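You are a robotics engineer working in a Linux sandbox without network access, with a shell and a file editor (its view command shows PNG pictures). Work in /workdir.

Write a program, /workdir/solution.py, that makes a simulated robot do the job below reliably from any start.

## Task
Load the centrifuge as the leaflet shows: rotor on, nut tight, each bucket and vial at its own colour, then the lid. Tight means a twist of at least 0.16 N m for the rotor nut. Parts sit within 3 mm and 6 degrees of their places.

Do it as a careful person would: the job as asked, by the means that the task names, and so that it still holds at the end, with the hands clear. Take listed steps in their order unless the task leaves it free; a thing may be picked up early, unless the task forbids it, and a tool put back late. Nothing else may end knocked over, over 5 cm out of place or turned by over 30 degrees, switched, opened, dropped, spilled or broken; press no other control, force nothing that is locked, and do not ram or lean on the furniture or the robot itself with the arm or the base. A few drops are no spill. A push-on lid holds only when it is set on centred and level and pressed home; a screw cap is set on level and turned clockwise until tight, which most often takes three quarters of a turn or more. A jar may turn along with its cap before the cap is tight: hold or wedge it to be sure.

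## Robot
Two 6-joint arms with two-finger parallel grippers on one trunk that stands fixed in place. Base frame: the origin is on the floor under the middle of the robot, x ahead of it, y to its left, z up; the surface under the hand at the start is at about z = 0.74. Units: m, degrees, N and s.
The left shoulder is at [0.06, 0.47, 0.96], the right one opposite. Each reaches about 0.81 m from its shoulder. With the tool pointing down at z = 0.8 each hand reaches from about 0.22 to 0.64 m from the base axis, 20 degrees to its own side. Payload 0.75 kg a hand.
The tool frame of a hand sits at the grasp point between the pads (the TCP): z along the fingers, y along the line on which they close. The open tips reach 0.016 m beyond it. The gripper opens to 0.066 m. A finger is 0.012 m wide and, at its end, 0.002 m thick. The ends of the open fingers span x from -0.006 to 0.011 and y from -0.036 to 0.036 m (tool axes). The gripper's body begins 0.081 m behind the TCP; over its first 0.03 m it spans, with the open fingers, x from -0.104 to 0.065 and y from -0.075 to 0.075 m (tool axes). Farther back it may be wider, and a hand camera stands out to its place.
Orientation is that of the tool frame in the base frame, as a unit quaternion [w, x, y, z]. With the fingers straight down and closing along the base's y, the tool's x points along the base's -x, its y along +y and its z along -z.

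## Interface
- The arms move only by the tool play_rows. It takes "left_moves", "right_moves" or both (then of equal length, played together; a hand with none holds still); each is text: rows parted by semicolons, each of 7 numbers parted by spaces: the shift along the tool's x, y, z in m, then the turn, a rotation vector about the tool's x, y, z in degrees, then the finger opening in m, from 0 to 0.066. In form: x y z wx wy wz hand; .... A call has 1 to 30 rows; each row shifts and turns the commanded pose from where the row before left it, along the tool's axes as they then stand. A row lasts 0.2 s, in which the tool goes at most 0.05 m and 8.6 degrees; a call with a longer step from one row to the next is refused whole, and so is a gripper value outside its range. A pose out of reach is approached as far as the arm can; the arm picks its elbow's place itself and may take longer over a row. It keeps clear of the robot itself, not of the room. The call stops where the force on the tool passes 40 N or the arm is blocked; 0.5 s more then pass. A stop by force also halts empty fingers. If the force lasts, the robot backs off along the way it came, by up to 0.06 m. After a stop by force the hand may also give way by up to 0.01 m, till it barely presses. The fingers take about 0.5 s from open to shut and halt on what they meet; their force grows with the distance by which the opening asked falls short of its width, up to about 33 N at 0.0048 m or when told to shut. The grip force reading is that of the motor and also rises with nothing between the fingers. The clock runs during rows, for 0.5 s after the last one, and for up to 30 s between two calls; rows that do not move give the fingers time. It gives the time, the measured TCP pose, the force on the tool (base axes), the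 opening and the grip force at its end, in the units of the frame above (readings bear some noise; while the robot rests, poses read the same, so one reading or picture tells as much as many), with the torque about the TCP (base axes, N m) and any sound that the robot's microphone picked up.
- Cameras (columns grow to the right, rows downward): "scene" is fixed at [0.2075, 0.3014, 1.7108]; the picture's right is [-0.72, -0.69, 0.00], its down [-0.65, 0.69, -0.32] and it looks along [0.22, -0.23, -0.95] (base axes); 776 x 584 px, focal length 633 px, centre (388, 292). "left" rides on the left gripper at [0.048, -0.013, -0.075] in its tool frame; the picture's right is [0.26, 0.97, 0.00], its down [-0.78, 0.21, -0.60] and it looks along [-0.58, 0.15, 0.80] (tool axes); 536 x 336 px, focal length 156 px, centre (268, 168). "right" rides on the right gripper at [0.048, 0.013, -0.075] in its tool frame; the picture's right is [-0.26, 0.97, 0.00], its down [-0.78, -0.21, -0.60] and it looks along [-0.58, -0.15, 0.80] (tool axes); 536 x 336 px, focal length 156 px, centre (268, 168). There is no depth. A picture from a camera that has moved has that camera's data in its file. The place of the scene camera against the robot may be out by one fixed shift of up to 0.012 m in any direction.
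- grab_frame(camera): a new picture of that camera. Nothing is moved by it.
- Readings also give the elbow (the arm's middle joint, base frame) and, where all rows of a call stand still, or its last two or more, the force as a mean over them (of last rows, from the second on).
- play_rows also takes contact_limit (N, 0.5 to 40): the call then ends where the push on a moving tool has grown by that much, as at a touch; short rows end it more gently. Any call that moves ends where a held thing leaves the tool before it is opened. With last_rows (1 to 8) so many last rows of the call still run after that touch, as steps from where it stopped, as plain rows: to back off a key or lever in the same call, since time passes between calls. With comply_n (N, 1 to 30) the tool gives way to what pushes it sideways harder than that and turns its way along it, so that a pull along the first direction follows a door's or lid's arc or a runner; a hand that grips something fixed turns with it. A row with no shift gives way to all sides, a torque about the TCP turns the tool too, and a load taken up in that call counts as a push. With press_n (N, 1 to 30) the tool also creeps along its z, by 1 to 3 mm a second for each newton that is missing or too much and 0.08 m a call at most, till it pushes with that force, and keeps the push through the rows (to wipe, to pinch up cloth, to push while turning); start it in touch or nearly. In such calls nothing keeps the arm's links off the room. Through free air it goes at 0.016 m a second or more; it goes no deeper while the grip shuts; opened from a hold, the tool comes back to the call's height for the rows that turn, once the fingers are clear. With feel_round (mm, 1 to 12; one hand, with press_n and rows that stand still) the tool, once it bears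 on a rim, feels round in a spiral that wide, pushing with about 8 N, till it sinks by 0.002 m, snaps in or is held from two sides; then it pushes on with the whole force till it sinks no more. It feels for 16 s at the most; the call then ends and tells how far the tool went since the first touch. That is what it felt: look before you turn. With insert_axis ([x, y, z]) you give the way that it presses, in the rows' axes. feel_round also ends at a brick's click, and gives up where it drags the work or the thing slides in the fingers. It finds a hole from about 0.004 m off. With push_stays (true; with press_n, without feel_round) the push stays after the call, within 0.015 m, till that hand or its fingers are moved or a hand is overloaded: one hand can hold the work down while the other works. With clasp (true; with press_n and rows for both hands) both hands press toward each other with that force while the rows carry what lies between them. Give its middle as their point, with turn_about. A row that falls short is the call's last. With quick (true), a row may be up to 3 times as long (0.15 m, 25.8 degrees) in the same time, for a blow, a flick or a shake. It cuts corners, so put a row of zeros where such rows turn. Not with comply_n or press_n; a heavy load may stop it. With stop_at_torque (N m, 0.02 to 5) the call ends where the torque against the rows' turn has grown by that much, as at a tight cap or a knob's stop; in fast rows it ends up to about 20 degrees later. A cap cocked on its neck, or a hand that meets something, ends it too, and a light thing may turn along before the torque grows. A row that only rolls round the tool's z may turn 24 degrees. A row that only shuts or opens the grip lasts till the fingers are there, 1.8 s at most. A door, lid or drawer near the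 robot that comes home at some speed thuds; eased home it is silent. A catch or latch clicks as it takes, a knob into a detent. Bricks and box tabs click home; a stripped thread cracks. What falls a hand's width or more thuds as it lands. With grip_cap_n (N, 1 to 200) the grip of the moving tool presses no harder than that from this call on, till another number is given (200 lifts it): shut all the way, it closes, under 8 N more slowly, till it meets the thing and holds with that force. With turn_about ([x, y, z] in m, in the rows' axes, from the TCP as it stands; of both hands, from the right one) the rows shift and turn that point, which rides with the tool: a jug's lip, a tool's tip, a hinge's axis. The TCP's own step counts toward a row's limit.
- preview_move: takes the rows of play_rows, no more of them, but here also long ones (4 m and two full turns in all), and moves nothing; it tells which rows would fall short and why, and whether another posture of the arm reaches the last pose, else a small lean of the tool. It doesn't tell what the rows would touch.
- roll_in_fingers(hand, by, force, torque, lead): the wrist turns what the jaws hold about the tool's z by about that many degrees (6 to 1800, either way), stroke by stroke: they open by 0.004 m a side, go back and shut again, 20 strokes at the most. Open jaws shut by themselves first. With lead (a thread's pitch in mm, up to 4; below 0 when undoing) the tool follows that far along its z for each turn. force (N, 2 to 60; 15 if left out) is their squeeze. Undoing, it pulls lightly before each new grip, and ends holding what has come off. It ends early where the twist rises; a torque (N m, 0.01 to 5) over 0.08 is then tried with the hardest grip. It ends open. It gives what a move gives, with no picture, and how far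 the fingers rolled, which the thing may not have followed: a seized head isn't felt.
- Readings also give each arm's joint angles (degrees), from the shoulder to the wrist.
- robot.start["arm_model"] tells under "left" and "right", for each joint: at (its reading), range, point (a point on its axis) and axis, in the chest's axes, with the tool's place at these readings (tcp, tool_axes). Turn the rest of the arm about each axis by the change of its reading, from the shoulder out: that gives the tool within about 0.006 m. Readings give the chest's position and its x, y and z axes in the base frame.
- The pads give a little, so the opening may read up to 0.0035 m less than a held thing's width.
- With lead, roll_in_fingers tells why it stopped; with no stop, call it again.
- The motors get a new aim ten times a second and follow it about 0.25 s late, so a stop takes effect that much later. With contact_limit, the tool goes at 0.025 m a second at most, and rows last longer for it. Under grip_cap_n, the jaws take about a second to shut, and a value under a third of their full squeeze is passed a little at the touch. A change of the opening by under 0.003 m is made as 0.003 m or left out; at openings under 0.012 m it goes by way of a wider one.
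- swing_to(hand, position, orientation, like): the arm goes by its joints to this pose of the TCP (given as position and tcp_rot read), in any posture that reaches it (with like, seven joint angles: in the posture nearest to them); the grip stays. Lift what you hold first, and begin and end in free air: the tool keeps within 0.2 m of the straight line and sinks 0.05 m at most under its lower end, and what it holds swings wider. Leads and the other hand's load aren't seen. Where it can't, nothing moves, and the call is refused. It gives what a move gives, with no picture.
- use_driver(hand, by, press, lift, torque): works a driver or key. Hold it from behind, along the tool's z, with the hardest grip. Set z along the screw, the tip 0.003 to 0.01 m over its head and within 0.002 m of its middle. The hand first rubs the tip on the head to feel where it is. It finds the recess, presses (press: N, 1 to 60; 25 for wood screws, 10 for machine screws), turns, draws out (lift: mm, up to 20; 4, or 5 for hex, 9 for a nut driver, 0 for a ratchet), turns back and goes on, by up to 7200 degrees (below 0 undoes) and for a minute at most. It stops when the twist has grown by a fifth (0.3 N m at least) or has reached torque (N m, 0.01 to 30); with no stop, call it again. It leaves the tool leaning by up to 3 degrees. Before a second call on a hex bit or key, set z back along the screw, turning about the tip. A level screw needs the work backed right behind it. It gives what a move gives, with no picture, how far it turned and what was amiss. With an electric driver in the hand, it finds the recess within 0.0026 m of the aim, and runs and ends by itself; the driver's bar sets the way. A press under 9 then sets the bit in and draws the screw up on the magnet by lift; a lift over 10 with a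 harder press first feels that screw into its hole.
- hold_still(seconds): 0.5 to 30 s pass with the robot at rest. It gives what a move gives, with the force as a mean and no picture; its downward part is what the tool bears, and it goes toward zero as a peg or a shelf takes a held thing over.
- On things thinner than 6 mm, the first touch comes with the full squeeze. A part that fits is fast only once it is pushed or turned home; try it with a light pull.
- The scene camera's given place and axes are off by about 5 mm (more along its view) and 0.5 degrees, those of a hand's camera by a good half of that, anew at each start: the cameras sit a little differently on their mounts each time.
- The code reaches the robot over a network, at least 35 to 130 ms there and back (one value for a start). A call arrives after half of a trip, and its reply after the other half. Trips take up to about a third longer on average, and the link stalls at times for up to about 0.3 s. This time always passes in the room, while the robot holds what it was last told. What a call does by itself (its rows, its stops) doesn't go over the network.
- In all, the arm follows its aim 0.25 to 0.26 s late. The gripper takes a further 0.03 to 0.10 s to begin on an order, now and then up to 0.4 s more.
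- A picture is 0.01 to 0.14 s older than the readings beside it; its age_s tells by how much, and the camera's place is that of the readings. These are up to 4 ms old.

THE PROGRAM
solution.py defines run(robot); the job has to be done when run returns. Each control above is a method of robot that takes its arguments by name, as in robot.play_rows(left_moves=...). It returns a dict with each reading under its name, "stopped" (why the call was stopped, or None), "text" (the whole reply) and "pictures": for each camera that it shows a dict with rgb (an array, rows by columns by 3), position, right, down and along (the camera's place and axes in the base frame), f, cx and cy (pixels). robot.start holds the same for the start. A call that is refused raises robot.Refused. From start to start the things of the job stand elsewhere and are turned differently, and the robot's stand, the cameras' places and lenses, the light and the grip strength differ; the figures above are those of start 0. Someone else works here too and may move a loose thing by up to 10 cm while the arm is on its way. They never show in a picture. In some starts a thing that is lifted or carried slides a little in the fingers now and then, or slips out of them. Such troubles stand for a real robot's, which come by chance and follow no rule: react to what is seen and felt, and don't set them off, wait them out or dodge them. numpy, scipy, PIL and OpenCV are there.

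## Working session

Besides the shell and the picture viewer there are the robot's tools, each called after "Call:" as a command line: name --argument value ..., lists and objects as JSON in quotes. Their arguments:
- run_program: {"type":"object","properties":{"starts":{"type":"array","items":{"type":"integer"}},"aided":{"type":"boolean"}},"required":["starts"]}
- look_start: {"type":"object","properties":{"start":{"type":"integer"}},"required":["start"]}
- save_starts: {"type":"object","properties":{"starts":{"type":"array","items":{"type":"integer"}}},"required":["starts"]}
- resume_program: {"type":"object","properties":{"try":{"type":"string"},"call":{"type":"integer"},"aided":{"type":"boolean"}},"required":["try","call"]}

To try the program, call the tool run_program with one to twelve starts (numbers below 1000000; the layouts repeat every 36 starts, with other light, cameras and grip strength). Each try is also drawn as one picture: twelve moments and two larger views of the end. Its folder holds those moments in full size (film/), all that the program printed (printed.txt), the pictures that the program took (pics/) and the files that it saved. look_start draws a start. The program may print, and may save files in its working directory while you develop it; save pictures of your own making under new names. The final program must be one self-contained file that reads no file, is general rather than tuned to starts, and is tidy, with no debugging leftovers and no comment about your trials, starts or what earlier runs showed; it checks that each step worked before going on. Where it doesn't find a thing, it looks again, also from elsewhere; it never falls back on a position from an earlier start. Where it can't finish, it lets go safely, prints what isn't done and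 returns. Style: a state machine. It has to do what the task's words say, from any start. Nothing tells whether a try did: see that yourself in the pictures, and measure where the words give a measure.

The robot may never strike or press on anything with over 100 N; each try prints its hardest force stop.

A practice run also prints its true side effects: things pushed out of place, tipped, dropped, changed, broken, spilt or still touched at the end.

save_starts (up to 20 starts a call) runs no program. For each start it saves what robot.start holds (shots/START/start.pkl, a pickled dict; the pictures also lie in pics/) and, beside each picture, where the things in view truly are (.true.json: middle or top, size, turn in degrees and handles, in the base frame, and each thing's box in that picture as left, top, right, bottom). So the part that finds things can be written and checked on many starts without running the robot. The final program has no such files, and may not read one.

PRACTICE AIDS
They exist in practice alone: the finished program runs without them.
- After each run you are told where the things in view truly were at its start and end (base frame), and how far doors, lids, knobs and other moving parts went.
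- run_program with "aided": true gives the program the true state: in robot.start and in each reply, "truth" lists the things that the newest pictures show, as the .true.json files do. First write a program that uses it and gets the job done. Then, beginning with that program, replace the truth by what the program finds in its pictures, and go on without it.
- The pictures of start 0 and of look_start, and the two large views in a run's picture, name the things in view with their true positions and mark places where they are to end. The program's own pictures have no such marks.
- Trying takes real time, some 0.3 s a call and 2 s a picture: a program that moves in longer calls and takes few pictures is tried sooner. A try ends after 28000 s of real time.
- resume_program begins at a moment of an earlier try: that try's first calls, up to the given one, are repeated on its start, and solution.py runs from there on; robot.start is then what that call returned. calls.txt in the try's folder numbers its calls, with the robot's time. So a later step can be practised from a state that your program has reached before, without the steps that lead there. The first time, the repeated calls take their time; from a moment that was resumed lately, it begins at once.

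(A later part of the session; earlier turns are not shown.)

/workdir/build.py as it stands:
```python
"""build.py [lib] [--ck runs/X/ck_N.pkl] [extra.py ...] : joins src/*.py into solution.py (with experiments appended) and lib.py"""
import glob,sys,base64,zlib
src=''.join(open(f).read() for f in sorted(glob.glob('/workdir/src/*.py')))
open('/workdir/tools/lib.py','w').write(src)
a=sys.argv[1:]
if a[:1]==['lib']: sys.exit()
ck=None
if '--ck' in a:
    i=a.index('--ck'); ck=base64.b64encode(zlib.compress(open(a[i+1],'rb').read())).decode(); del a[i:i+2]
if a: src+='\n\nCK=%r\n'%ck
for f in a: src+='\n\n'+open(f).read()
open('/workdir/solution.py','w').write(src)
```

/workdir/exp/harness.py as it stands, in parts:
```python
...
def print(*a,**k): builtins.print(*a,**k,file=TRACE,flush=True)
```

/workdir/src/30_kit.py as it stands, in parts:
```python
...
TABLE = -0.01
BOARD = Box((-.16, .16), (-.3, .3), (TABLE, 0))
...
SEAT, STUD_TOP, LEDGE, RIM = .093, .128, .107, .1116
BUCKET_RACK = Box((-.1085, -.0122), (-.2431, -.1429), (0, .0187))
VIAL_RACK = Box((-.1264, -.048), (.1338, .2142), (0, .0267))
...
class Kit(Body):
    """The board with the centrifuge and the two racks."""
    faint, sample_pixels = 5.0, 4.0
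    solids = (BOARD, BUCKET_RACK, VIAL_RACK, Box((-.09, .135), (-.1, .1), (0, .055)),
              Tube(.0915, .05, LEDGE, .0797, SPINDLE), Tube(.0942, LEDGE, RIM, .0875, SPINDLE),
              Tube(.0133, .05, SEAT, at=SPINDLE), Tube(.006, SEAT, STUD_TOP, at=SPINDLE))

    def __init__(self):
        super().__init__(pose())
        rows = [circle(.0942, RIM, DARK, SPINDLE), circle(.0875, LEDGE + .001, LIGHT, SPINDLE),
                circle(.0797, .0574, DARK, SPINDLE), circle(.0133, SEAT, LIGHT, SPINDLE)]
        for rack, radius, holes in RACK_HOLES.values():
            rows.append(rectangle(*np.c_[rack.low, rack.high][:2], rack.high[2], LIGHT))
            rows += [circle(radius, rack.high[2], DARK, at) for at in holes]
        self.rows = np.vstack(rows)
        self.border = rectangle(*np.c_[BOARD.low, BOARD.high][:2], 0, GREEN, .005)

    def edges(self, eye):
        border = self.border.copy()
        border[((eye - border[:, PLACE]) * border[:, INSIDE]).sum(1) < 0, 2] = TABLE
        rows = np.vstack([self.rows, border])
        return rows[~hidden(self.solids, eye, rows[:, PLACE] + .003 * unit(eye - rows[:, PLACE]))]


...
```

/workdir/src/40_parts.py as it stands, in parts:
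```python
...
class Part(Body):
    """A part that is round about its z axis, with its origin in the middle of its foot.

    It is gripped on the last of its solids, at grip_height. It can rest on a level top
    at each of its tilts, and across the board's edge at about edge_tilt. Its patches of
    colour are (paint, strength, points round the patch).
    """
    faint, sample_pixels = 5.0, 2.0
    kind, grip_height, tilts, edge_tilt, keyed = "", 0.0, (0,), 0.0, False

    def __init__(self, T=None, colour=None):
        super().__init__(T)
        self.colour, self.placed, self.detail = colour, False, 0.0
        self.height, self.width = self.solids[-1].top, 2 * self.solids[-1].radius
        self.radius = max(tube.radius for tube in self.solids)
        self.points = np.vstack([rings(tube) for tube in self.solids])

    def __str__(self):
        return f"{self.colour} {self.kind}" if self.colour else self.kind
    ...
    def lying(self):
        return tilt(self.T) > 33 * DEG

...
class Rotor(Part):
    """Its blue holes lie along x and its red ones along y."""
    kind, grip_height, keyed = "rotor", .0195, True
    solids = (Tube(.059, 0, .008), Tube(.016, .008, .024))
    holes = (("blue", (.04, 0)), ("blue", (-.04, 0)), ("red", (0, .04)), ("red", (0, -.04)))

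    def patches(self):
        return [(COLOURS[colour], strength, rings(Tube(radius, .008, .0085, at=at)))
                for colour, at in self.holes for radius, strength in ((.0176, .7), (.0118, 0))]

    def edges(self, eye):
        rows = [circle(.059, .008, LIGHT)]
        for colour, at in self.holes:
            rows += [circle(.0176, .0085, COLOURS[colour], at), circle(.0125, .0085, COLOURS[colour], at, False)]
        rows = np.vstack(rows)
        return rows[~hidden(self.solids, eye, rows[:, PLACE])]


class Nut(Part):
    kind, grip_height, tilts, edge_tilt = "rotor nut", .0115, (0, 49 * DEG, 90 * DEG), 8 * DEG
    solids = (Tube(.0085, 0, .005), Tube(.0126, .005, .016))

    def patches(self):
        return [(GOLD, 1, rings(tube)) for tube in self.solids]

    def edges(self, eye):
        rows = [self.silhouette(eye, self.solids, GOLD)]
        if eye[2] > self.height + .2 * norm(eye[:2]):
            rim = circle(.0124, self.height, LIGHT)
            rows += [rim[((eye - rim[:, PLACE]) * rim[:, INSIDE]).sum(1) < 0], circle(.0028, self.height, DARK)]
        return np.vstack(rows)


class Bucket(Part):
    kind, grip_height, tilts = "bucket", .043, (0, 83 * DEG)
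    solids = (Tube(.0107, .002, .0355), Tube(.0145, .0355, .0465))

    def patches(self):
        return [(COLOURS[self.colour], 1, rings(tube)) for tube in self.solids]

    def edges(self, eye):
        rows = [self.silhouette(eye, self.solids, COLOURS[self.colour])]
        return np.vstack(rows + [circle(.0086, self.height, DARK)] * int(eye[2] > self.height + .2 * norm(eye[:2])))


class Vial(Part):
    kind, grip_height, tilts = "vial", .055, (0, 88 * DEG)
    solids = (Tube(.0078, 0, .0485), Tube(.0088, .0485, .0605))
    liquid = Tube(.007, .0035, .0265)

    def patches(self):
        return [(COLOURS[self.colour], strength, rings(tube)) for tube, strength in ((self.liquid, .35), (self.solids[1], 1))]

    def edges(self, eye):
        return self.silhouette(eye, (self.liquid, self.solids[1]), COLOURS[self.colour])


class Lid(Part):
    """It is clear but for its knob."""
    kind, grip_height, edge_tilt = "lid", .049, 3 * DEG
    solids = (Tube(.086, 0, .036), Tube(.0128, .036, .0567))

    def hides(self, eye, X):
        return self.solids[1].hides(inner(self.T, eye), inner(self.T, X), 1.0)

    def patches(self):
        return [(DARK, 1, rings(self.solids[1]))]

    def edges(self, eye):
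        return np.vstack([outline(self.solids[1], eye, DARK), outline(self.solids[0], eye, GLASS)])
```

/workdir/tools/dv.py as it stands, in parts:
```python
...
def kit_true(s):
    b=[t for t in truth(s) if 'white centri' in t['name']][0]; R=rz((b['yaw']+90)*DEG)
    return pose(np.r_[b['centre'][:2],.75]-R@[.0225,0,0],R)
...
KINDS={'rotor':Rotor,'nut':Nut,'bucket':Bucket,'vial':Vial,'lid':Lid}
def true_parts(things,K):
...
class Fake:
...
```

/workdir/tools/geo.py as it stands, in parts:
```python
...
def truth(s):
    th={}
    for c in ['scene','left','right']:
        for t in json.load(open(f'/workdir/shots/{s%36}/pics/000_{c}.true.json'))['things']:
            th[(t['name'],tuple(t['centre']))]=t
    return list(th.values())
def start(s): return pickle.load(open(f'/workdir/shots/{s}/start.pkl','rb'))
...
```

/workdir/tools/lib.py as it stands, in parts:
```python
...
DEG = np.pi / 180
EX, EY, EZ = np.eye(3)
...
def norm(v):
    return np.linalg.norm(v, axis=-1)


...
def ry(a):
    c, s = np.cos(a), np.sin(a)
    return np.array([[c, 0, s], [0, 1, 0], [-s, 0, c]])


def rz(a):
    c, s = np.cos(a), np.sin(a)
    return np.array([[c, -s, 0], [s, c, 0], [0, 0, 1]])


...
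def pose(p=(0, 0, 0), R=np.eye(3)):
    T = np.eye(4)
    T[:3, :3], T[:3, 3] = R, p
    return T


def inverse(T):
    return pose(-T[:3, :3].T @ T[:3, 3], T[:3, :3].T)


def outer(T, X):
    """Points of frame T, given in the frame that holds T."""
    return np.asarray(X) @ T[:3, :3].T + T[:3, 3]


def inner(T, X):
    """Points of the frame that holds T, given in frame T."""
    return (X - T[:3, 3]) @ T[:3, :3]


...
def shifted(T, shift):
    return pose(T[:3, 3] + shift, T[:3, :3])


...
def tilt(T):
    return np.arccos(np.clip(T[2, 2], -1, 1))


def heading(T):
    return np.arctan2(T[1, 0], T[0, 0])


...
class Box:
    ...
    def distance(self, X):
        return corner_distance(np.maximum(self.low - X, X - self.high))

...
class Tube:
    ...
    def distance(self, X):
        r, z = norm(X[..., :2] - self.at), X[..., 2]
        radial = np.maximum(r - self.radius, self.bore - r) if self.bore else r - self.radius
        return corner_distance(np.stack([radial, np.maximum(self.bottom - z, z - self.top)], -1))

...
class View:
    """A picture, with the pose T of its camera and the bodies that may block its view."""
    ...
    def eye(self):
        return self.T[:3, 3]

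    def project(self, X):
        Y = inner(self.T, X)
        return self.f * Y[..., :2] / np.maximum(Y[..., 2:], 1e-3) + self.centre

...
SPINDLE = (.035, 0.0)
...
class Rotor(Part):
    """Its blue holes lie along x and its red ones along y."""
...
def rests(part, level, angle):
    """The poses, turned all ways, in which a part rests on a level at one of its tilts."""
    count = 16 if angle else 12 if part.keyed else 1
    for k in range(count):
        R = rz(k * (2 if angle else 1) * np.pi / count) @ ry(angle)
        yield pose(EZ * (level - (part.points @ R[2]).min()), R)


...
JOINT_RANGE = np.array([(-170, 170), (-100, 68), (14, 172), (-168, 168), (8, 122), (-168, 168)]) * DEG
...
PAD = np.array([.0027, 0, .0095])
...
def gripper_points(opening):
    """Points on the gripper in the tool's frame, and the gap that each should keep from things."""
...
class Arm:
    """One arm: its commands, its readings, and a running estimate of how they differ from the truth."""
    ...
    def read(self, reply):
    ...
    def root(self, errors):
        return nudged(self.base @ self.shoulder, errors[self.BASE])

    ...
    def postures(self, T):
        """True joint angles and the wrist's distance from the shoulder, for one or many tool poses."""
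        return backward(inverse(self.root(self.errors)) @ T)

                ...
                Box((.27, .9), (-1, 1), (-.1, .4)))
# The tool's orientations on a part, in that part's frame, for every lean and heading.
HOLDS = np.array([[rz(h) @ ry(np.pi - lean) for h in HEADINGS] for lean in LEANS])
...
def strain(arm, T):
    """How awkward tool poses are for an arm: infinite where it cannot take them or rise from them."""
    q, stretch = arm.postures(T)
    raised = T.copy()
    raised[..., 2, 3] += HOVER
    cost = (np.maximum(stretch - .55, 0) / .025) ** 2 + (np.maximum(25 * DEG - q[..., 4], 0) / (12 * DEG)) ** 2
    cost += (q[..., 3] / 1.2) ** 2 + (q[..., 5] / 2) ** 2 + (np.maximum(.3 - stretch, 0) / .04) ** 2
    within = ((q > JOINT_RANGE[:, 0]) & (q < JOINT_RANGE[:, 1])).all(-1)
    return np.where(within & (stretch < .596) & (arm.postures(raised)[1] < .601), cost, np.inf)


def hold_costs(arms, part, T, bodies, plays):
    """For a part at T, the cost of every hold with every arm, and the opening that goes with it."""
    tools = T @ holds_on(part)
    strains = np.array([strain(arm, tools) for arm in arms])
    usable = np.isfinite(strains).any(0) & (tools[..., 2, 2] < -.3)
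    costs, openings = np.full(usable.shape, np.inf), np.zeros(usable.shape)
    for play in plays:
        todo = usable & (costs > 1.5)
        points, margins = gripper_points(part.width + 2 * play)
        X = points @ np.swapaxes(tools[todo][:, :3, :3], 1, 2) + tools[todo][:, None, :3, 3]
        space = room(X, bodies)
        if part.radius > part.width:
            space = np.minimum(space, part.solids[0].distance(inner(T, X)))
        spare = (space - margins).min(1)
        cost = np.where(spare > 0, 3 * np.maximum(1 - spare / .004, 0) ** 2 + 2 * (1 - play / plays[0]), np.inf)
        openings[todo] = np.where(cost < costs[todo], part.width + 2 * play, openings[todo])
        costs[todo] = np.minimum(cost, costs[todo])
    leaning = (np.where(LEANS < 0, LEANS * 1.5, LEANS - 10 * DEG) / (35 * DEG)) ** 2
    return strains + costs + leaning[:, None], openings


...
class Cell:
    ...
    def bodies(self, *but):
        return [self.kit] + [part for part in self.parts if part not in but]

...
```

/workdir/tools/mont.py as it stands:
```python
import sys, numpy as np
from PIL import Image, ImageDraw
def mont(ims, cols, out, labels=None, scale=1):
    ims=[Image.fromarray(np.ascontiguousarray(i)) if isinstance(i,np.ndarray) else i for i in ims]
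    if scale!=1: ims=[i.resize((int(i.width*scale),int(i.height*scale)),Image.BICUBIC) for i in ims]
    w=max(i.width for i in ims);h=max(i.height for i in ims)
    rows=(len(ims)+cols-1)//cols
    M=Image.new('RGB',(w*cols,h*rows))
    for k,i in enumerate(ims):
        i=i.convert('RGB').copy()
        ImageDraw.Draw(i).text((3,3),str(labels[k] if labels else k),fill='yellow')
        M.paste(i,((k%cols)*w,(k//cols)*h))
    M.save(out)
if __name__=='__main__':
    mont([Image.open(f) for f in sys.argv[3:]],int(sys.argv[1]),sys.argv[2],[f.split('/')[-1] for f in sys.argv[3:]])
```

View /workdir/start0/pics/000_scene.png

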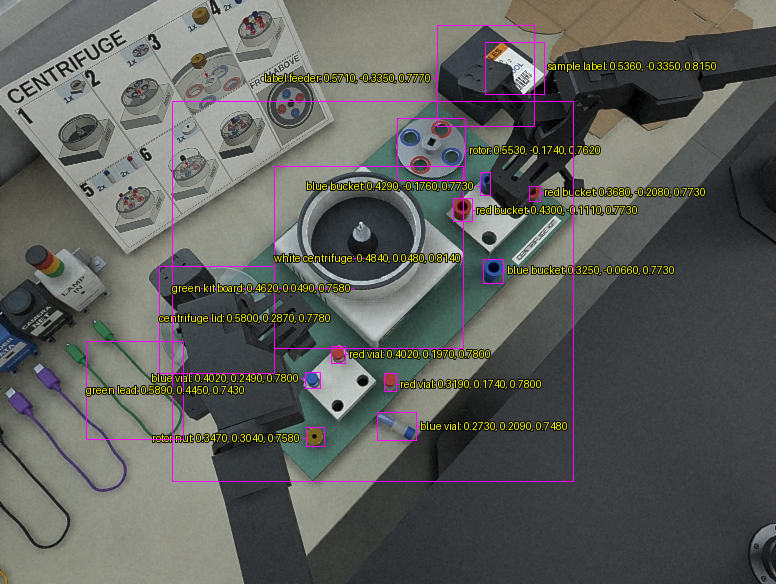

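```bash
cd /workdir; cat tools/geo.py | head -50
```

```text
import numpy as np, cv2, json, pickle
from scipy.spatial.transform import Rotation as Rot
from PIL import Image
class Cam:
    def __init__(s,d):
        s.p=np.array(d['position'],float); M=np.c_[d['right'],d['down'],d['along']].astype(float)
        u,_,vt=np.linalg.svd(M); s.R=u@vt; s.f=d['f']; s.c=np.array([d['cx']-.5,d['cy']-.5]); s.rgb=d.get('rgb')
    def moved(s,x):
        import copy
        c=copy.copy(s); c.p=s.p+x[:3]; c.R=Rot.from_rotvec(x[3:6]).as_matrix()@s.R; return c
    def proj(s,X):
        Y=(np.asarray(X)-s.p)@s.R
        return s.f*Y[...,:2]/np.maximum(Y[...,2:],1e-4)+s.c
    def ray(s,uv):
        uv=np.asarray(uv,float)
        d=np.concatenate([(uv-s.c)/s.f,np.ones(uv.shape[:-1]+(1,))],-1)@s.R.T
        return d/np.linalg.norm(d,axis=-1,keepdims=True)
    def onz(s,uv,z):
        d=s.ray(uv); return s.p+d*((z-s.p[2])/d[...,2:])
def circle(c,r,n=64):
    a=np.arange(n)*2*np.pi/n
    return np.array(c)+np.c_[r*np.cos(a),r*np.sin(a),0*a]
def Rz(d): return Rot.from_euler('z',d,degrees=True).as_matrix()
def truth(s):
    th={}
    for c in ['scene','left','right']:
        for t in json.load(open(f'/workdir/shots/{s%36}/pics/000_{c}.true.json'))['things']:
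            th[(t['name'],tuple(t['centre']))]=t
    return list(th.values())
def start(s): return pickle.load(open(f'/workdir/shots/{s}/start.pkl','rb'))
def draw(cam,curves,k=3,box=None,gain=1.0):
    im=cv2.resize(np.clip(cam.rgb*gain,0,255).astype(np.uint8),None,fx=k,fy=k,interpolation=cv2.INTER_CUBIC)
    for X in curves:
        ok=((X-cam.p)@cam.R)[:,2]>0.01
        for u in (cam.proj(X[ok])+.5)*k-.5:
            if abs(u).max()<1e4: cv2.circle(im,(int(u[0]*16),int(u[1]*16)),12,(255,255,0),-1,cv2.LINE_AA,4)
    if box: im=im[max(0,box[1]*k):box[3]*k,max(0,box[0]*k):box[2]*k]
    return im
def ortho(cam,c,z,half,res):
    n=int(2*half/res); g=(np.arange(n)-n/2+.5)*res
    X=np.stack([c[0]-g[:,None]+0*g[None],c[1]-g[None]+0*g[:,None],np.full((n,n),z)],-1)
    uv=cam.proj(X).astype(np.float32)
    return cv2.remap(cam.rgb,uv[...,0],uv[...,1],cv2.INTER_CUBIC)
```

```bash
cd /workdir; cp -r src src_ctx4; cat > src/60_plan.py <<'EOF'


# ---------------------------------------------------------------- planning

LEANS = np.arange(-90, 91, 7.5) * DEG
HEADINGS = np.arange(36) * 10 * DEG
# The tool's orientations on a part, in that part's frame, for every lean and heading.
HOLDS = np.array([[rz(h) @ ry(np.pi - lean) for h in HEADINGS] for lean in LEANS])
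# The heading that each hold has once the part is turned by each of the headings.
TURNED = (np.arange(36)[:, None] + np.arange(36)) % 36
HOVER = .035
STOP_COST = 5.0

Transfer = namedtuple("Transfer", "cost arm hold opening target final")


class Obstacle(Body):
    def __init__(self, T, *solids):
        super().__init__(T)
        self.solids = solids


def surroundings(base):
    """The table, what stands beside and behind the board, and the robot's own trunk."""
    return [Obstacle(pose(), Box((-.3, .9), (-1, 1), (-.1, TABLE)), Box((-.05, .6), (-.7, -.315), (-.1, .07)),
                     Box((.27, .9), (-1, 1), (-.1, .4))),
            Obstacle(base, Box((-1, .155), (-1, 1), (0, .92)))]


def room(X, bodies):
    """Distance of points from the nearest of the bodies."""
    out = np.ones(X.shape[:-1])
    for body in bodies:
        near = norm(X - body.middle) < body.radius + .06 if isinstance(body, Part) else out > 0
        out[near] = np.minimum(out[near], body.distance(X[near]))
    return out


def strain(arm, T):
    """How awkward tool poses are for an arm: infinite where it cannot take them or rise from them."""
    q, stretch = arm.postures(T)
    raised = T.copy()
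    raised[..., 2, 3] += HOVER
    cost = (np.maximum(stretch - .55, 0) / .025) ** 2 + (np.maximum(25 * DEG - q[..., 4], 0) / (12 * DEG)) ** 2
    cost += (q[..., 3] / 1.2) ** 2 + (q[..., 5] / 2) ** 2 + (np.maximum(.3 - stretch, 0) / .04) ** 2
    within = ((q > JOINT_RANGE[:, 0]) & (q < JOINT_RANGE[:, 1])).all(-1)
    return np.where(within & (stretch < .596) & (arm.postures(raised)[1] < .601), cost, np.inf)


def holds_on(part):
    T = np.tile(np.eye(4), (*HOLDS.shape[:2], 1, 1))
    T[..., :3, :3], T[..., :3, 3] = HOLDS, EZ * part.grip_height - HOLDS @ PAD
    return T


def hold_costs(arms, part, T, bodies, plays=(.007, .003)):
    """For a part at T, the cost of every hold with every arm, and the opening that goes with it."""
    tools = T @ holds_on(part)
    strains = np.array([strain(arm, tools) for arm in arms])
    usable = np.isfinite(strains).any(0) & (abs(tools[..., 2, 1]) < .4) & (tools[..., 2, 2] < .05)
    costs, openings = np.full(usable.shape, np.inf), np.zeros(usable.shape)
    for play in plays:
        todo = usable & (costs > 1.5)
        points, margins = gripper_points(part.width + 2 * play)
        X = points @ np.swapaxes(tools[todo][:, :3, :3], 1, 2) + tools[todo][:, None, :3, 3]
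        space = room(X, bodies)
        if part.radius > part.width:
            space = np.minimum(space, part.solids[0].distance(inner(T, X)))
        spare = (space - margins).min(1)
        cost = np.where(spare > 0, 3 * np.maximum(1 - spare / .004, 0) ** 2 + 2 * (1 - play / plays[0]), np.inf)
        openings[todo] = np.where(cost < costs[todo], part.width + 2 * play, openings[todo])
        costs[todo] = np.minimum(cost, costs[todo])
    slant = np.arccos(np.clip(-tools[..., 2, 2], -1, 1))
    return strains + costs + (slant / (45 * DEG)) ** 2 + (tools[..., 2, 1] / .12) ** 2, openings


def resting_places(part, bodies):
    """Free poses in which a part can be put down on the way, upright or else lying."""
    front = min(-.125, -.093 - part.radius)
    places = [(front, y, 0) for y in (-.09, -.045, 0, .045, .09)] + [(.055, y, 0) for y in (-.165, .165)]
    if part.radius < .02:
        places += [(-.068, y, HOUSING.high[2]) for y in (-.078, .078)]
        places += [(*(rack.low + rack.high)[:2] / 2, rack.high[2]) for rack in (BUCKET_RACK, VIAL_RACK)]
    poses = [pose(place) for place in places if BOARD.distance(np.multiply(place, (1, 1, 0)) + [-.007, 0, -.001]) < 0]
    if part.lying:
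        poses += [shifted(T, (*(place - outer(T, EZ * part.height / 2)[:2]), 0))
                  for place in ((-.125, 0), (.02, .16), (.04, -.16)) for T in list(rests(part, 0, part.tilts[-1]))[::2]]
    others = [body for body in bodies if isinstance(body, Part)]
    points = np.vstack([part.points, part.points * (1, 1, .5)])
    poses = [T for T in poses if room(outer(T, points), others).min() > .015
             and min(solid.distance(outer(T, points) + EZ * .003).min() for solid in Kit.solids) > .002]
    return poses + [part.T] * (part.flat and not part.placed)


def plan_transfer(arms, part, goal, bodies, detours):
    """The first transfer of the cheapest way to a goal, with or without stops to take a new hold."""
    taking, openings = hold_costs(arms, part, part.T, bodies)
    # The camera has to see past the part to the hole, and not at a grazing angle.
    sight = ((abs(LEANS + 30 * DEG) - 38 * DEG) / (22 * DEG)) ** 2
    giving = hold_costs(arms, part, shifted(goal, EZ * max(part.let_go, 0)), bodies, (.003,))[0] + sight[:, None]
    wrong_way = np.where(part.keyed & (np.arange(36) % 18 > 0), np.inf, 0)
    direct = giving[..., TURNED] + wrong_way[:, None]
    options, targets = [direct if part.flat or part.kind == "lid" else direct + np.inf], [goal]
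    places = resting_places(part, bodies) if detours else []
    if places:
        stops = np.array([hold_costs(arms, part, T, bodies)[0][..., TURNED] for T in places])
        upright = np.array([tilt(T) < 33 * DEG for T in places])
        onward = direct.min(2) + np.where(upright, 0, np.inf)[:, None, None, None]
        for _ in range(3):
            to_go = STOP_COST + (stops + onward[:, :, :, None]).min((1, 2, 4))
            through = stops + to_go[:, None, None, :, None]
            onward = np.minimum(onward, through.min((0, 3)))
        options, targets = options + list(through), targets + places
    costs = np.array(options) + taking[:, :, None]
    best = target, arm, lean, turn, side = np.unravel_index(np.argmin(costs), costs.shape)
    return Transfer(costs[best], arms[arm], holds_on(part)[lean, side], openings[lean, side],
                    targets[target] @ pose(R=rz(HEADINGS[turn])), target == 0)
EOF
python - <<'EOF'
import re
p='/workdir/src/30_kit.py'; s=open(p).read()
s=s.replace("BUCKET_RACK = Box","HOUSING = Box((-.09, .135), (-.1, .1), (0, .055))\nBUCKET_RACK = Box",1)
s=s.replace("VIAL_RACK, Box((-.09, .135), (-.1, .1), (0, .055)),","VIAL_RACK, HOUSING,")
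open(p,'w').write(s)
p='/workdir/src/40_parts.py'; s=open(p).read()
s=s.replace('''colour are (paint, strength, points round the patch).
''','''colour are (paint, strength, points round the patch). In its place its foot is at the
    level seat; it begins to go in at entry above that, and is let go at let_go above it.
''')
s=s.replace('''0.0, (0,), 0.0, False
''','''0.0, (0,), 0.0, False
    seat, entry, let_go = 0.0, 0.0, 0.0
''')
s=s.replace('''"rotor", .0195, True
''','''"rotor", .0195, True
    seat, entry, let_go = SEAT, .019, 0.0
''')
s=s.replace('''90 * DEG), 8 * DEG
''','''90 * DEG), 8 * DEG
    seat, entry, let_go = SEAT + .024, .011, .002
''')
s=s.replace('''(0, 83 * DEG)
''','''(0, 83 * DEG)
    seat, entry, let_go = .066, .035, .005
''')
s=s.replace('''(0, 88 * DEG)
''','''(0, 88 * DEG)
    seat, entry, let_go = .069, .043, .003
''')
s=s.replace('''"lid", .049, 3 * DEG
''','''"lid", .049, 3 * DEG
    seat, entry, let_go = .1045, .007, -.003
''')
open(p,'w').write(s)
EOF
python build.py lib; python - <<'EOF'
import sys; sys.path.insert(0,'/workdir/tools')
from dv import *
for s in (0,1,2,3,4,8,11,13,15,19,23,24,26,27,29,33,34,35):
    for t in truth(s):
        if t.get('tilt',0)>10 and t['name'].split()[-1] in KINDS:
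            print(s,{k:v for k,v in t.items() if k not in('box','handles')} if s<2 else (t['name'],t['centre'],t['yaw'],t['tilt']), (inner(kit_true(s),np.array(t['centre']))*1000).round())
EOF
```

```text
0 {'name': 'blue vial', 'centre': [0.273, 0.209, 0.748], 'size': [0.018, 0.018, 0.06], 'yaw': 112.0, 'tilt': 88, 'foot_top_z': [0.737, 0.76]} [-191.  157.   -2.]
1 {'name': 'rotor nut', 'centre': [0.423, 0.368, 0.753], 'size': [0.026, 0.026, 0.016], 'yaw': 160.0, 'tilt': 90, 'foot_top_z': [0.735, 0.77]} [-95. 310.   3.]
2 ('rotor nut', [0.429, 0.31, 0.75], -38.0, 21) [-66. 310.   0.]
3 ('red vial', [0.26, 0.198, 0.748], -91.0, 88) [-190.  139.   -2.]
4 ('blue bucket', [0.351, -0.133, 0.753], 175.0, 83) [-192. -125.    3.]
4 ('rotor nut', [0.375, 0.305, 0.752], 160.0, 48) [-130.  309.    2.]
8 ('red bucket', [0.319, -0.378, 0.753], -11.0, 83) [-107. -343.    3.]
11 ('blue vial', [0.288, 0.349, 0.748], 80.0, 88) [-191.  222.   -2.]
13 ('blue bucket', [0.266, -0.131, 0.753], 104.0, 83) [-188. -196.    3.]
15 ('rotor nut', [0.328, 0.353, 0.752], -132.0, 49) [-86. 309.   2.]
19 ('red vial', [0.405, 0.05, 0.759], 138.0, 88) [-14. 145.   9.]
19 ('red vial', [0.373, 0.012, 0.758], -84.0, 88) [-49. 109.   8.]
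23 ('blue vial', [0.393, 0.189, 0.748], 86.0, 88) [-190.  235.   -2.]
24 ('blue bucket', [0.406, -0.28, 0.753], 8.0, 83) [ -58. -338.    3.]
26 ('red bucket', [0.289, -0.161, 0.753], 95.0, 83) [-202. -256.    3.]
27 ('red vial', [0.33, 0.305, 0.748], 81.0, 88) [-188.  170.   -2.]
29 ('red bucket', [0.263, -0.345, 0.753], -76.0, 83) [-201. -200.    3.]
29 ('rotor nut', [0.359, 0.168, 0.752], -6.0, 49) [-87. 309.   2.]
33 ('red vial', [0.302, 0.153, 0.748], -96.0, 88) [-190.  183.   -2.]
34 ('blue bucket', [0.461, -0.349, 0.753], -120.0, 83) [ -42. -339.    3.]
35 ('rotor nut', [0.329, 0.442, 0.75], -79.0, 20) [-173.  288.    0.]
```

```bash
cd /workdir; cat > tools/routes.py <<'EOF'
from dv import *
from multiprocessing import Pool
def one(s):
    K=kit_true(s); parts=true_parts(truth(s),K); rb=Fake(start(s)); arms=[Arm(rb,x) for x in('left','right')]
    for a in arms: a.base=inverse(K)
    for p in parts:
        t=p.info['tilt']
        if t>33:
            m=p.middle; R=rz((p.info['yaw']+90)*DEG-heading(K))
            if (R[:,0]@m<0)==(FLIP==0): R=R@rz(np.pi)
            R=R@ry(t*DEG); p.T=pose(m-R[:,2]*p.height/2,R)
    kit=Kit(); sur=surroundings(inverse(K)); out=[]; t0=time.time()
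    stages=[[(Rotor,None,SPINDLE)],[(Nut,None,SPINDLE)]]+[[(S,c,np.add(SPINDLE,at)) for c,at in Rotor.holes] for S in(Bucket,Vial)]+[[(Lid,None,SPINDLE)]]
    for slots in stages:
        it=0
        while slots:
            it+=1
            pairs=[(sl,p) for sl in slots for p in parts if not p.placed and type(p) is sl[0] and p.colour==sl[1]]
            def plan(sl,p,d): return plan_transfer(arms,p,pose((*sl[2],p.seat)),[kit,*sur]+[q for q in parts if q is not p],d),sl,p
            g,sl,p=min((plan(*x,False) for x in pairs),key=lambda x:x[0].cost)
            if g.cost>STOP_COST+3:
                g,sl,p=min((plan(*x,True) for x in pairs),key=lambda x:x[0].cost)
            if not np.isfinite(g.cost) or it>14: out.append('NOPLAN '+str(p)); break
            lean=np.arcsin(-g.hold[2,0])/DEG
            out.append('%s%s%s%.0f/%.0f%s'%(p.kind[-3] if p.kind=='rotor nut' else p.kind[0],'~' if p.lying else '',g.arm.side[0].upper(),lean,g.cost,'' if g.final else '>(%d,%d,%d%s)'%(*g.target[:3,3]*1000,' ly' if tilt(g.target)>.5 else '')))
            p.T=g.target
            if g.final: p.placed=True; slots.remove(sl)
    return '%d %.0fs '%(s,time.time()-t0)+' '.join(out)
FLIP=int(sys.argv[2]) if len(sys.argv)>2 else 0
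for o in Pool(2).imap(one,eval(sys.argv[1])): print(o,flush=True)
EOF
cd tools; OMP_NUM_THREADS=1 timeout 560 python routes.py "[0,3,4,7,23,29]"
```

```text
multiprocessing.pool.RemoteTraceback: 
"""
Traceback (most recent call last):
  File "/workdir/tools/routes.py", line 27, in one
    if g.final: p.placed=True; slots.remove(sl)
                               ~~~~~~~~~~~~^^^^
ValueError: The truth value of an array with more than one element is ambiguous. Use a.any() or a.all()
"""

The above exception was the direct cause of the following exception:

Traceback (most recent call last):
  File "/workdir/tools/routes.py", line 30, in <module>
    for o in Pool(2).imap(one,eval(sys.argv[1])): print(o,flush=True)
             ~~~~~~~~~~~~^^^^^^^^^^^^^^^^^^^^^^^
ValueError: The truth value of an array with more than one element is ambiguous. Use a.any() or a.all()
```

```bash
cd /workdir/tools; sed -i 's/np.add(SPINDLE,at))/tuple(np.add(SPINDLE,at)))/' routes.py; OMP_NUM_THREADS=1 timeout 560 python routes.py "[0,3,4,7,23,29]"
```

```text
0 31s rR7/6>(-152,0,0) rL15/1 nL15/2 bL15/0 bR23/2 bL-52/8 bR0/7>(-125,-90,0) bL23/2 vL15/0 vL15/0 vL23/2 v~L-82/12>(-68,78,55) vL23/2 lL23/1
3 33s rR23/6>(-152,-45,0) rL15/1 nL15/1 bL23/2 bR30/3 bL-52/7 bR0/6>(-125,-90,0) bL23/1 vL7/0 vL7/0 vL15/2 v~L-90/12>(-68,-78,55) vL23/1 lL15/0
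4 29s rR38/7 n~L38/13>(-125,-90,0) nL38/4 bR30/3 bR30/3 bR0/7>(-125,-45,0) bL30/2 NOPLAN blue bucket vL30/3 vL30/3 vR38/4 vL-52/6 lL38/5
7 27s rR30/3 nL15/2 bL15/1 bR23/1 bR-45/7 bR0/6>(-125,-90,0) bL23/1 vL7/0 vL7/0 vL23/2 vL23/2 lL15/1
23 28s rR38/9 nL15/11>(-125,90,0) nR38/6 bR30/4 bR30/4 bR15/12>(-125,0,0) bL-52/7 NOPLAN blue bucket vR38/4 vL-52/7 vL-52/7 NOPLAN blue vial lL-60/9
29 33s rR7/0 n~L38/8>(-125,0,0) nR7/0 bR7/0 bR7/0 bR15/0 b~R-82/14>(-68,-78,55) bR7/0 vR7/0 vR15/0 vR23/1 vR30/2 lL-60/7
```

```bash
cd /workdir; python - <<'EOF'
p='/workdir/src/60_plan.py'; s=open(p).read()
s=s.replace('''def strain(arm, T):''','''def strain(arm, T, rise=0.0):''')
s=s.replace("+= HOVER","+= rise")
s=s.replace("HOVER = .035\n","")
s=s.replace('''def hold_costs(arms, part, T, bodies, plays=(.007, .003)):''','''def hold_costs(arms, part, T, bodies, plays=(.007, .003), rise=.035):''')
s=s.replace("strain(arm, tools) for","strain(arm, tools, rise) for")
s=s.replace('"cost arm hold opening target final"','"cost arm hold opening target height final"')
i=s.index('def plan_transfer')
s=s[:i]+'''def plan_transfer(arms, part, goal, bodies, detours):
    """The first transfer of the cheapest way to a goal, with or without stops to take a new hold."""
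    taking, openings = hold_costs(arms, part, part.T, bodies)
    # The camera has to see past the part to the hole, and not at a grazing angle.
    sight = np.minimum((LEANS / DEG - 8) ** 2 / 22 ** 2, (LEANS / DEG + 60) ** 2 / 15 ** 2 + 3)[:, None]
    wrong_way = np.where(part.keyed & (np.arange(36) % 18 > 0), np.inf, 0)[:, None]
    ends = np.array([(hold_costs(arms, part, shifted(goal, EZ * max(height, 0)), bodies, (.003,), part.entry + .012 - height)[0]
                      + sight + 1.5 * k)[..., TURNED] + wrong_way for k, height in enumerate(part.let_go)])
    options = list(ends + (0 if part.flat or part.kind == "lid" else np.inf))
    targets = [(goal, height, True) for height in part.let_go]
    places = resting_places(part, bodies) if detours else []
    if places:
        stops = np.array([hold_costs(arms, part, T, bodies)[0][..., TURNED] for T in places])
        onward = ends.min((0, 3)) + np.array([0 if tilt(T) < 33 * DEG else np.inf for T in places])[:, None, None, None]
        for _ in range(3):
            to_go = STOP_COST + (stops + onward[:, :, :, None]).min((1, 2, 4))
            through = stops + to_go[:, None, None, :, None]
            onward = np.minimum(onward, through.min((0, 3)))
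        options += list(through)
        targets += [(T, 0.0, False) for T in places]
    costs = np.array(options) + taking[:, :, None]
    best = option, arm, lean, turn, side = np.unravel_index(np.argmin(costs), costs.shape)
    target, height, final = targets[option]
    return Transfer(costs[best], arms[arm], holds_on(part)[lean, side], openings[lean, side],
                    target @ pose(R=rz(HEADINGS[turn])), height, final)
'''
open(p,'w').write(s)
p='/workdir/src/40_parts.py'; s=open(p).read()
s=s.replace("and is let go at let_go above it.","and may be let go at the heights let_go.")
s=s.replace("let_go = 0.0, 0.0, 0.0","let_go = 0.0, 0.0, (0.0,)").replace("SEAT, .019, 0.0","SEAT, .019, (0.0,)").replace(".011, .002",".011, (.002,)")
s=s.replace(".035, .005",".035, (.005, .013, .02)").replace(".043, .003",".043, (.003, .012, .02)").replace(".007, -.003",".007, (-.003,)")
open(p,'w').write(s)
p='/workdir/tools/routes.py'; s=open(p).read()
s=s.replace("for sl in slots for p","for sl in [max(slots,key=lambda sl:min(norm(a.root(a.errors)[:2,3]-sl[2]) for a in arms))] for p")
s=s.replace("'' if g.final else","('^%d'%(g.height*1000) if g.height>.006 else '') if g.final else")
s=s.replace("' '.join(out)","' '.join(o for o in out if ALL or len(o)>6 or o[0] in 'rnl')")
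s=s.replace("FLIP=int","ALL=0\nFLIP=int")
open(p,'w').write(s)
EOF
python build.py lib; cd tools; OMP_NUM_THREADS=1 timeout 570 python routes.py "range(36)"
```

```text
0 27s rR7/6>(-152,0,0) rL15/1 nL15/2 bR0/5>(-125,-90,0) v~L-82/11>(-68,78,55) lL23/1
1 16s rR38/7 n~L45/12>(-68,78,55) nL23/2 lL23/2
2 36s rR30/4 nL0/8>(-68,78,55) nL30/3 bL38/9^13 bR0/6>(-125,-45,0) lL30/3
3 28s rR23/6>(-152,-45,0) rL15/1 nL15/1 bR0/5>(-125,-90,0) v~L-90/12>(-68,78,55) lL15/0
4 37s rR38/7 n~L38/13>(-125,-90,0) nL38/4 bR45/13^20 b~R45/11>(-68,78,55) bR0/7>(-125,-45,0) vL45/9^12 lL38/5
5 23s rR30/4 nL38/5 bL45/10^20 bR0/7>(-125,-90,0) lL38/4
6 18s rR30/9>(-152,0,0) rL23/2 nL0/6>(-68,78,55) nL23/1 lL23/2
7 21s rR30/3 nL15/2 bR0/5>(-125,-90,0) lL15/1
8 19s rR15/0 nL30/4 b~R-75/11>(-68,-78,55) lL30/3
9 25s rR23/9>(-152,-90,0) rL30/3 nL38/5 bL38/9^13 bR0/7>(-125,-90,0) lL38/4
10 36s rR30/2 nL0/8>(-125,90,0) nR30/3 bR38/9^13 bR0/7>(-125,-90,0) lL30/4
11 21s rR45/7 nL7/0 v~L-90/14>(-68,78,55) lL7/0
12 13s rR15/1 nL30/5 lL30/4
13 29s rR38/8 nL0/6>(-68,78,55) nL15/1 bR0/5>(-125,-90,0) b~R-75/10>(-68,-78,55) lL15/1
14 20s rR30/6 nL0/5>(-68,78,55) nL15/0 lL15/1
15 28s rR30/4 n~L-45/10>(-125,90,0) nL15/0 bR0/5>(-125,-45,0) lL15/0
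16 25s rR30/8>(-152,-45,0) rL15/1 nL0/5>(-68,78,55) nL15/0 bR7/5>(-125,-90,0) lL15/1
17 16s rL30/5 nL0/0 lL7/0
18 26s rR30/6>(-152,0,0) rL0/0 nL-45/10>(-125,0,0) nL7/0 lL7/0
19 39s rR7/0 nL0/5>(-87,174,26) nR15/0 v~L-82/17>(-68,-78,55) NOPLAN red vial lL38/5
20 15s rR23/6>(-152,-45,0) rL15/1 nL15/1 lL15/1
21 20s rR15/6>(-152,-45,0) rL15/1 nL0/6>(-87,174,26) nL15/1 lL15/1
22 18s rR38/7>(-152,0,0) rL7/0 nL-7/1 lL7/0
23 47s rR38/9 nL15/11>(-125,90,0) nR38/6 bR52/15^20 bR7/13>(-125,-45,0) vL7/16>(-87,174,26) vR52/11^12 v~L-75/14>(-68,78,55) lL-60/12
24 15s rR38/5 nL15/2 NOPLAN blue bucket lL23/1
25 20s rR38/8 nL15/1 bR0/5>(-125,-90,0) lL15/0
26 18s rR23/7>(-152,0,0) rL15/1 nL15/1 b~R-67/10>(-68,-78,55) lL23/1
27 19s rR30/7>(-152,0,0) rL15/1 nL15/1 v~L-82/11>(-68,78,55) lL15/1
28 21s rR30/4 nL15/1 bR0/5>(-125,-90,0) lL15/1
29 28s rR7/0 n~L38/8>(-125,0,0) nR7/0 b~R-82/14>(-68,-78,55) lR45/8
30 19s rR30/7>(-152,-45,0) rL15/0 nL15/1 bR15/5>(-125,-90,0) lL15/1
31 15s rR7/0 nR30/2 lL-60/12
32 16s rR23/2 nL7/7>(-125,45,0) nR23/2 bR30/6^13 lL38/6
33 33s rR23/3 nL7/7>(-125,90,0) nR30/2 bR30/7^13 bR30/6^13 vL0/9>(-125,90,0) v~L-75/12>(-68,78,55) lL38/5
34 34s rR30/3 nL30/5 bR38/9^13 bR0/7>(-125,-90,0) NOPLAN blue bucket lL30/4
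35 21s rR30/6>(-152,-45,0) rL7/0 nL-7/5>(-68,78,55) nL7/0 lL15/0
```

```bash
cd /workdir/tools; python - <<'EOF'
from dv import *
ims=[]
for s in range(36):
    K=kit_true(s)
    for t in truth(s):
        if 'feeder' in t['name']: print(s,(inner(K,np.array(t['centre']))*1000).round(),round(t['yaw']-heading(K)/DEG),end=' | '); sz=t['size']
print(sz)
for s in (24,34,8,19):
    K=kit_true(s); v=View(start(s)['pictures']['scene']); v.T=inverse(K)@v.given
    xs,ys=np.meshgrid(np.arange(.3,-.3,-.0015),np.arange(.35,-.55,-.0015),indexing='ij')
    ims.append(cv2.remap(v.rgb,np.float32(v.project(np.stack([xs,ys,0*xs],-1))),None,cv2.INTER_LINEAR).clip(0,255).astype(np.uint8))
mont(ims,2,'../view/a.png',[24,34,8,19])
EOF
```

```text
0 [ 116. -381.   27.] -89 | 7 [ 126. -385.   27.] -90 | 11 [ 157. -379.   27.] -84 | 13 [ 124. -390.   27.] -88 | 14 [ 125. -385.   27.] -90 | 15 [  58. -390.   27.] -94 | 17 [  97. -429.   27.] -90 | 19 [  64. -397.   27.] -94 | 20 [ 132. -394.   27.] -86 | 22 [ 143. -387.   27.] -89 | 24 [ 109. -387.   27.] -88 | 25 [ 127. -395.   27.] -89 | 26 [  83. -425.   27.] -89 | 27 [ 113. -392.   27.] -84 | 28 [ 128. -384.   27.] -89 | [0.12, 0.118, 0.075]
```

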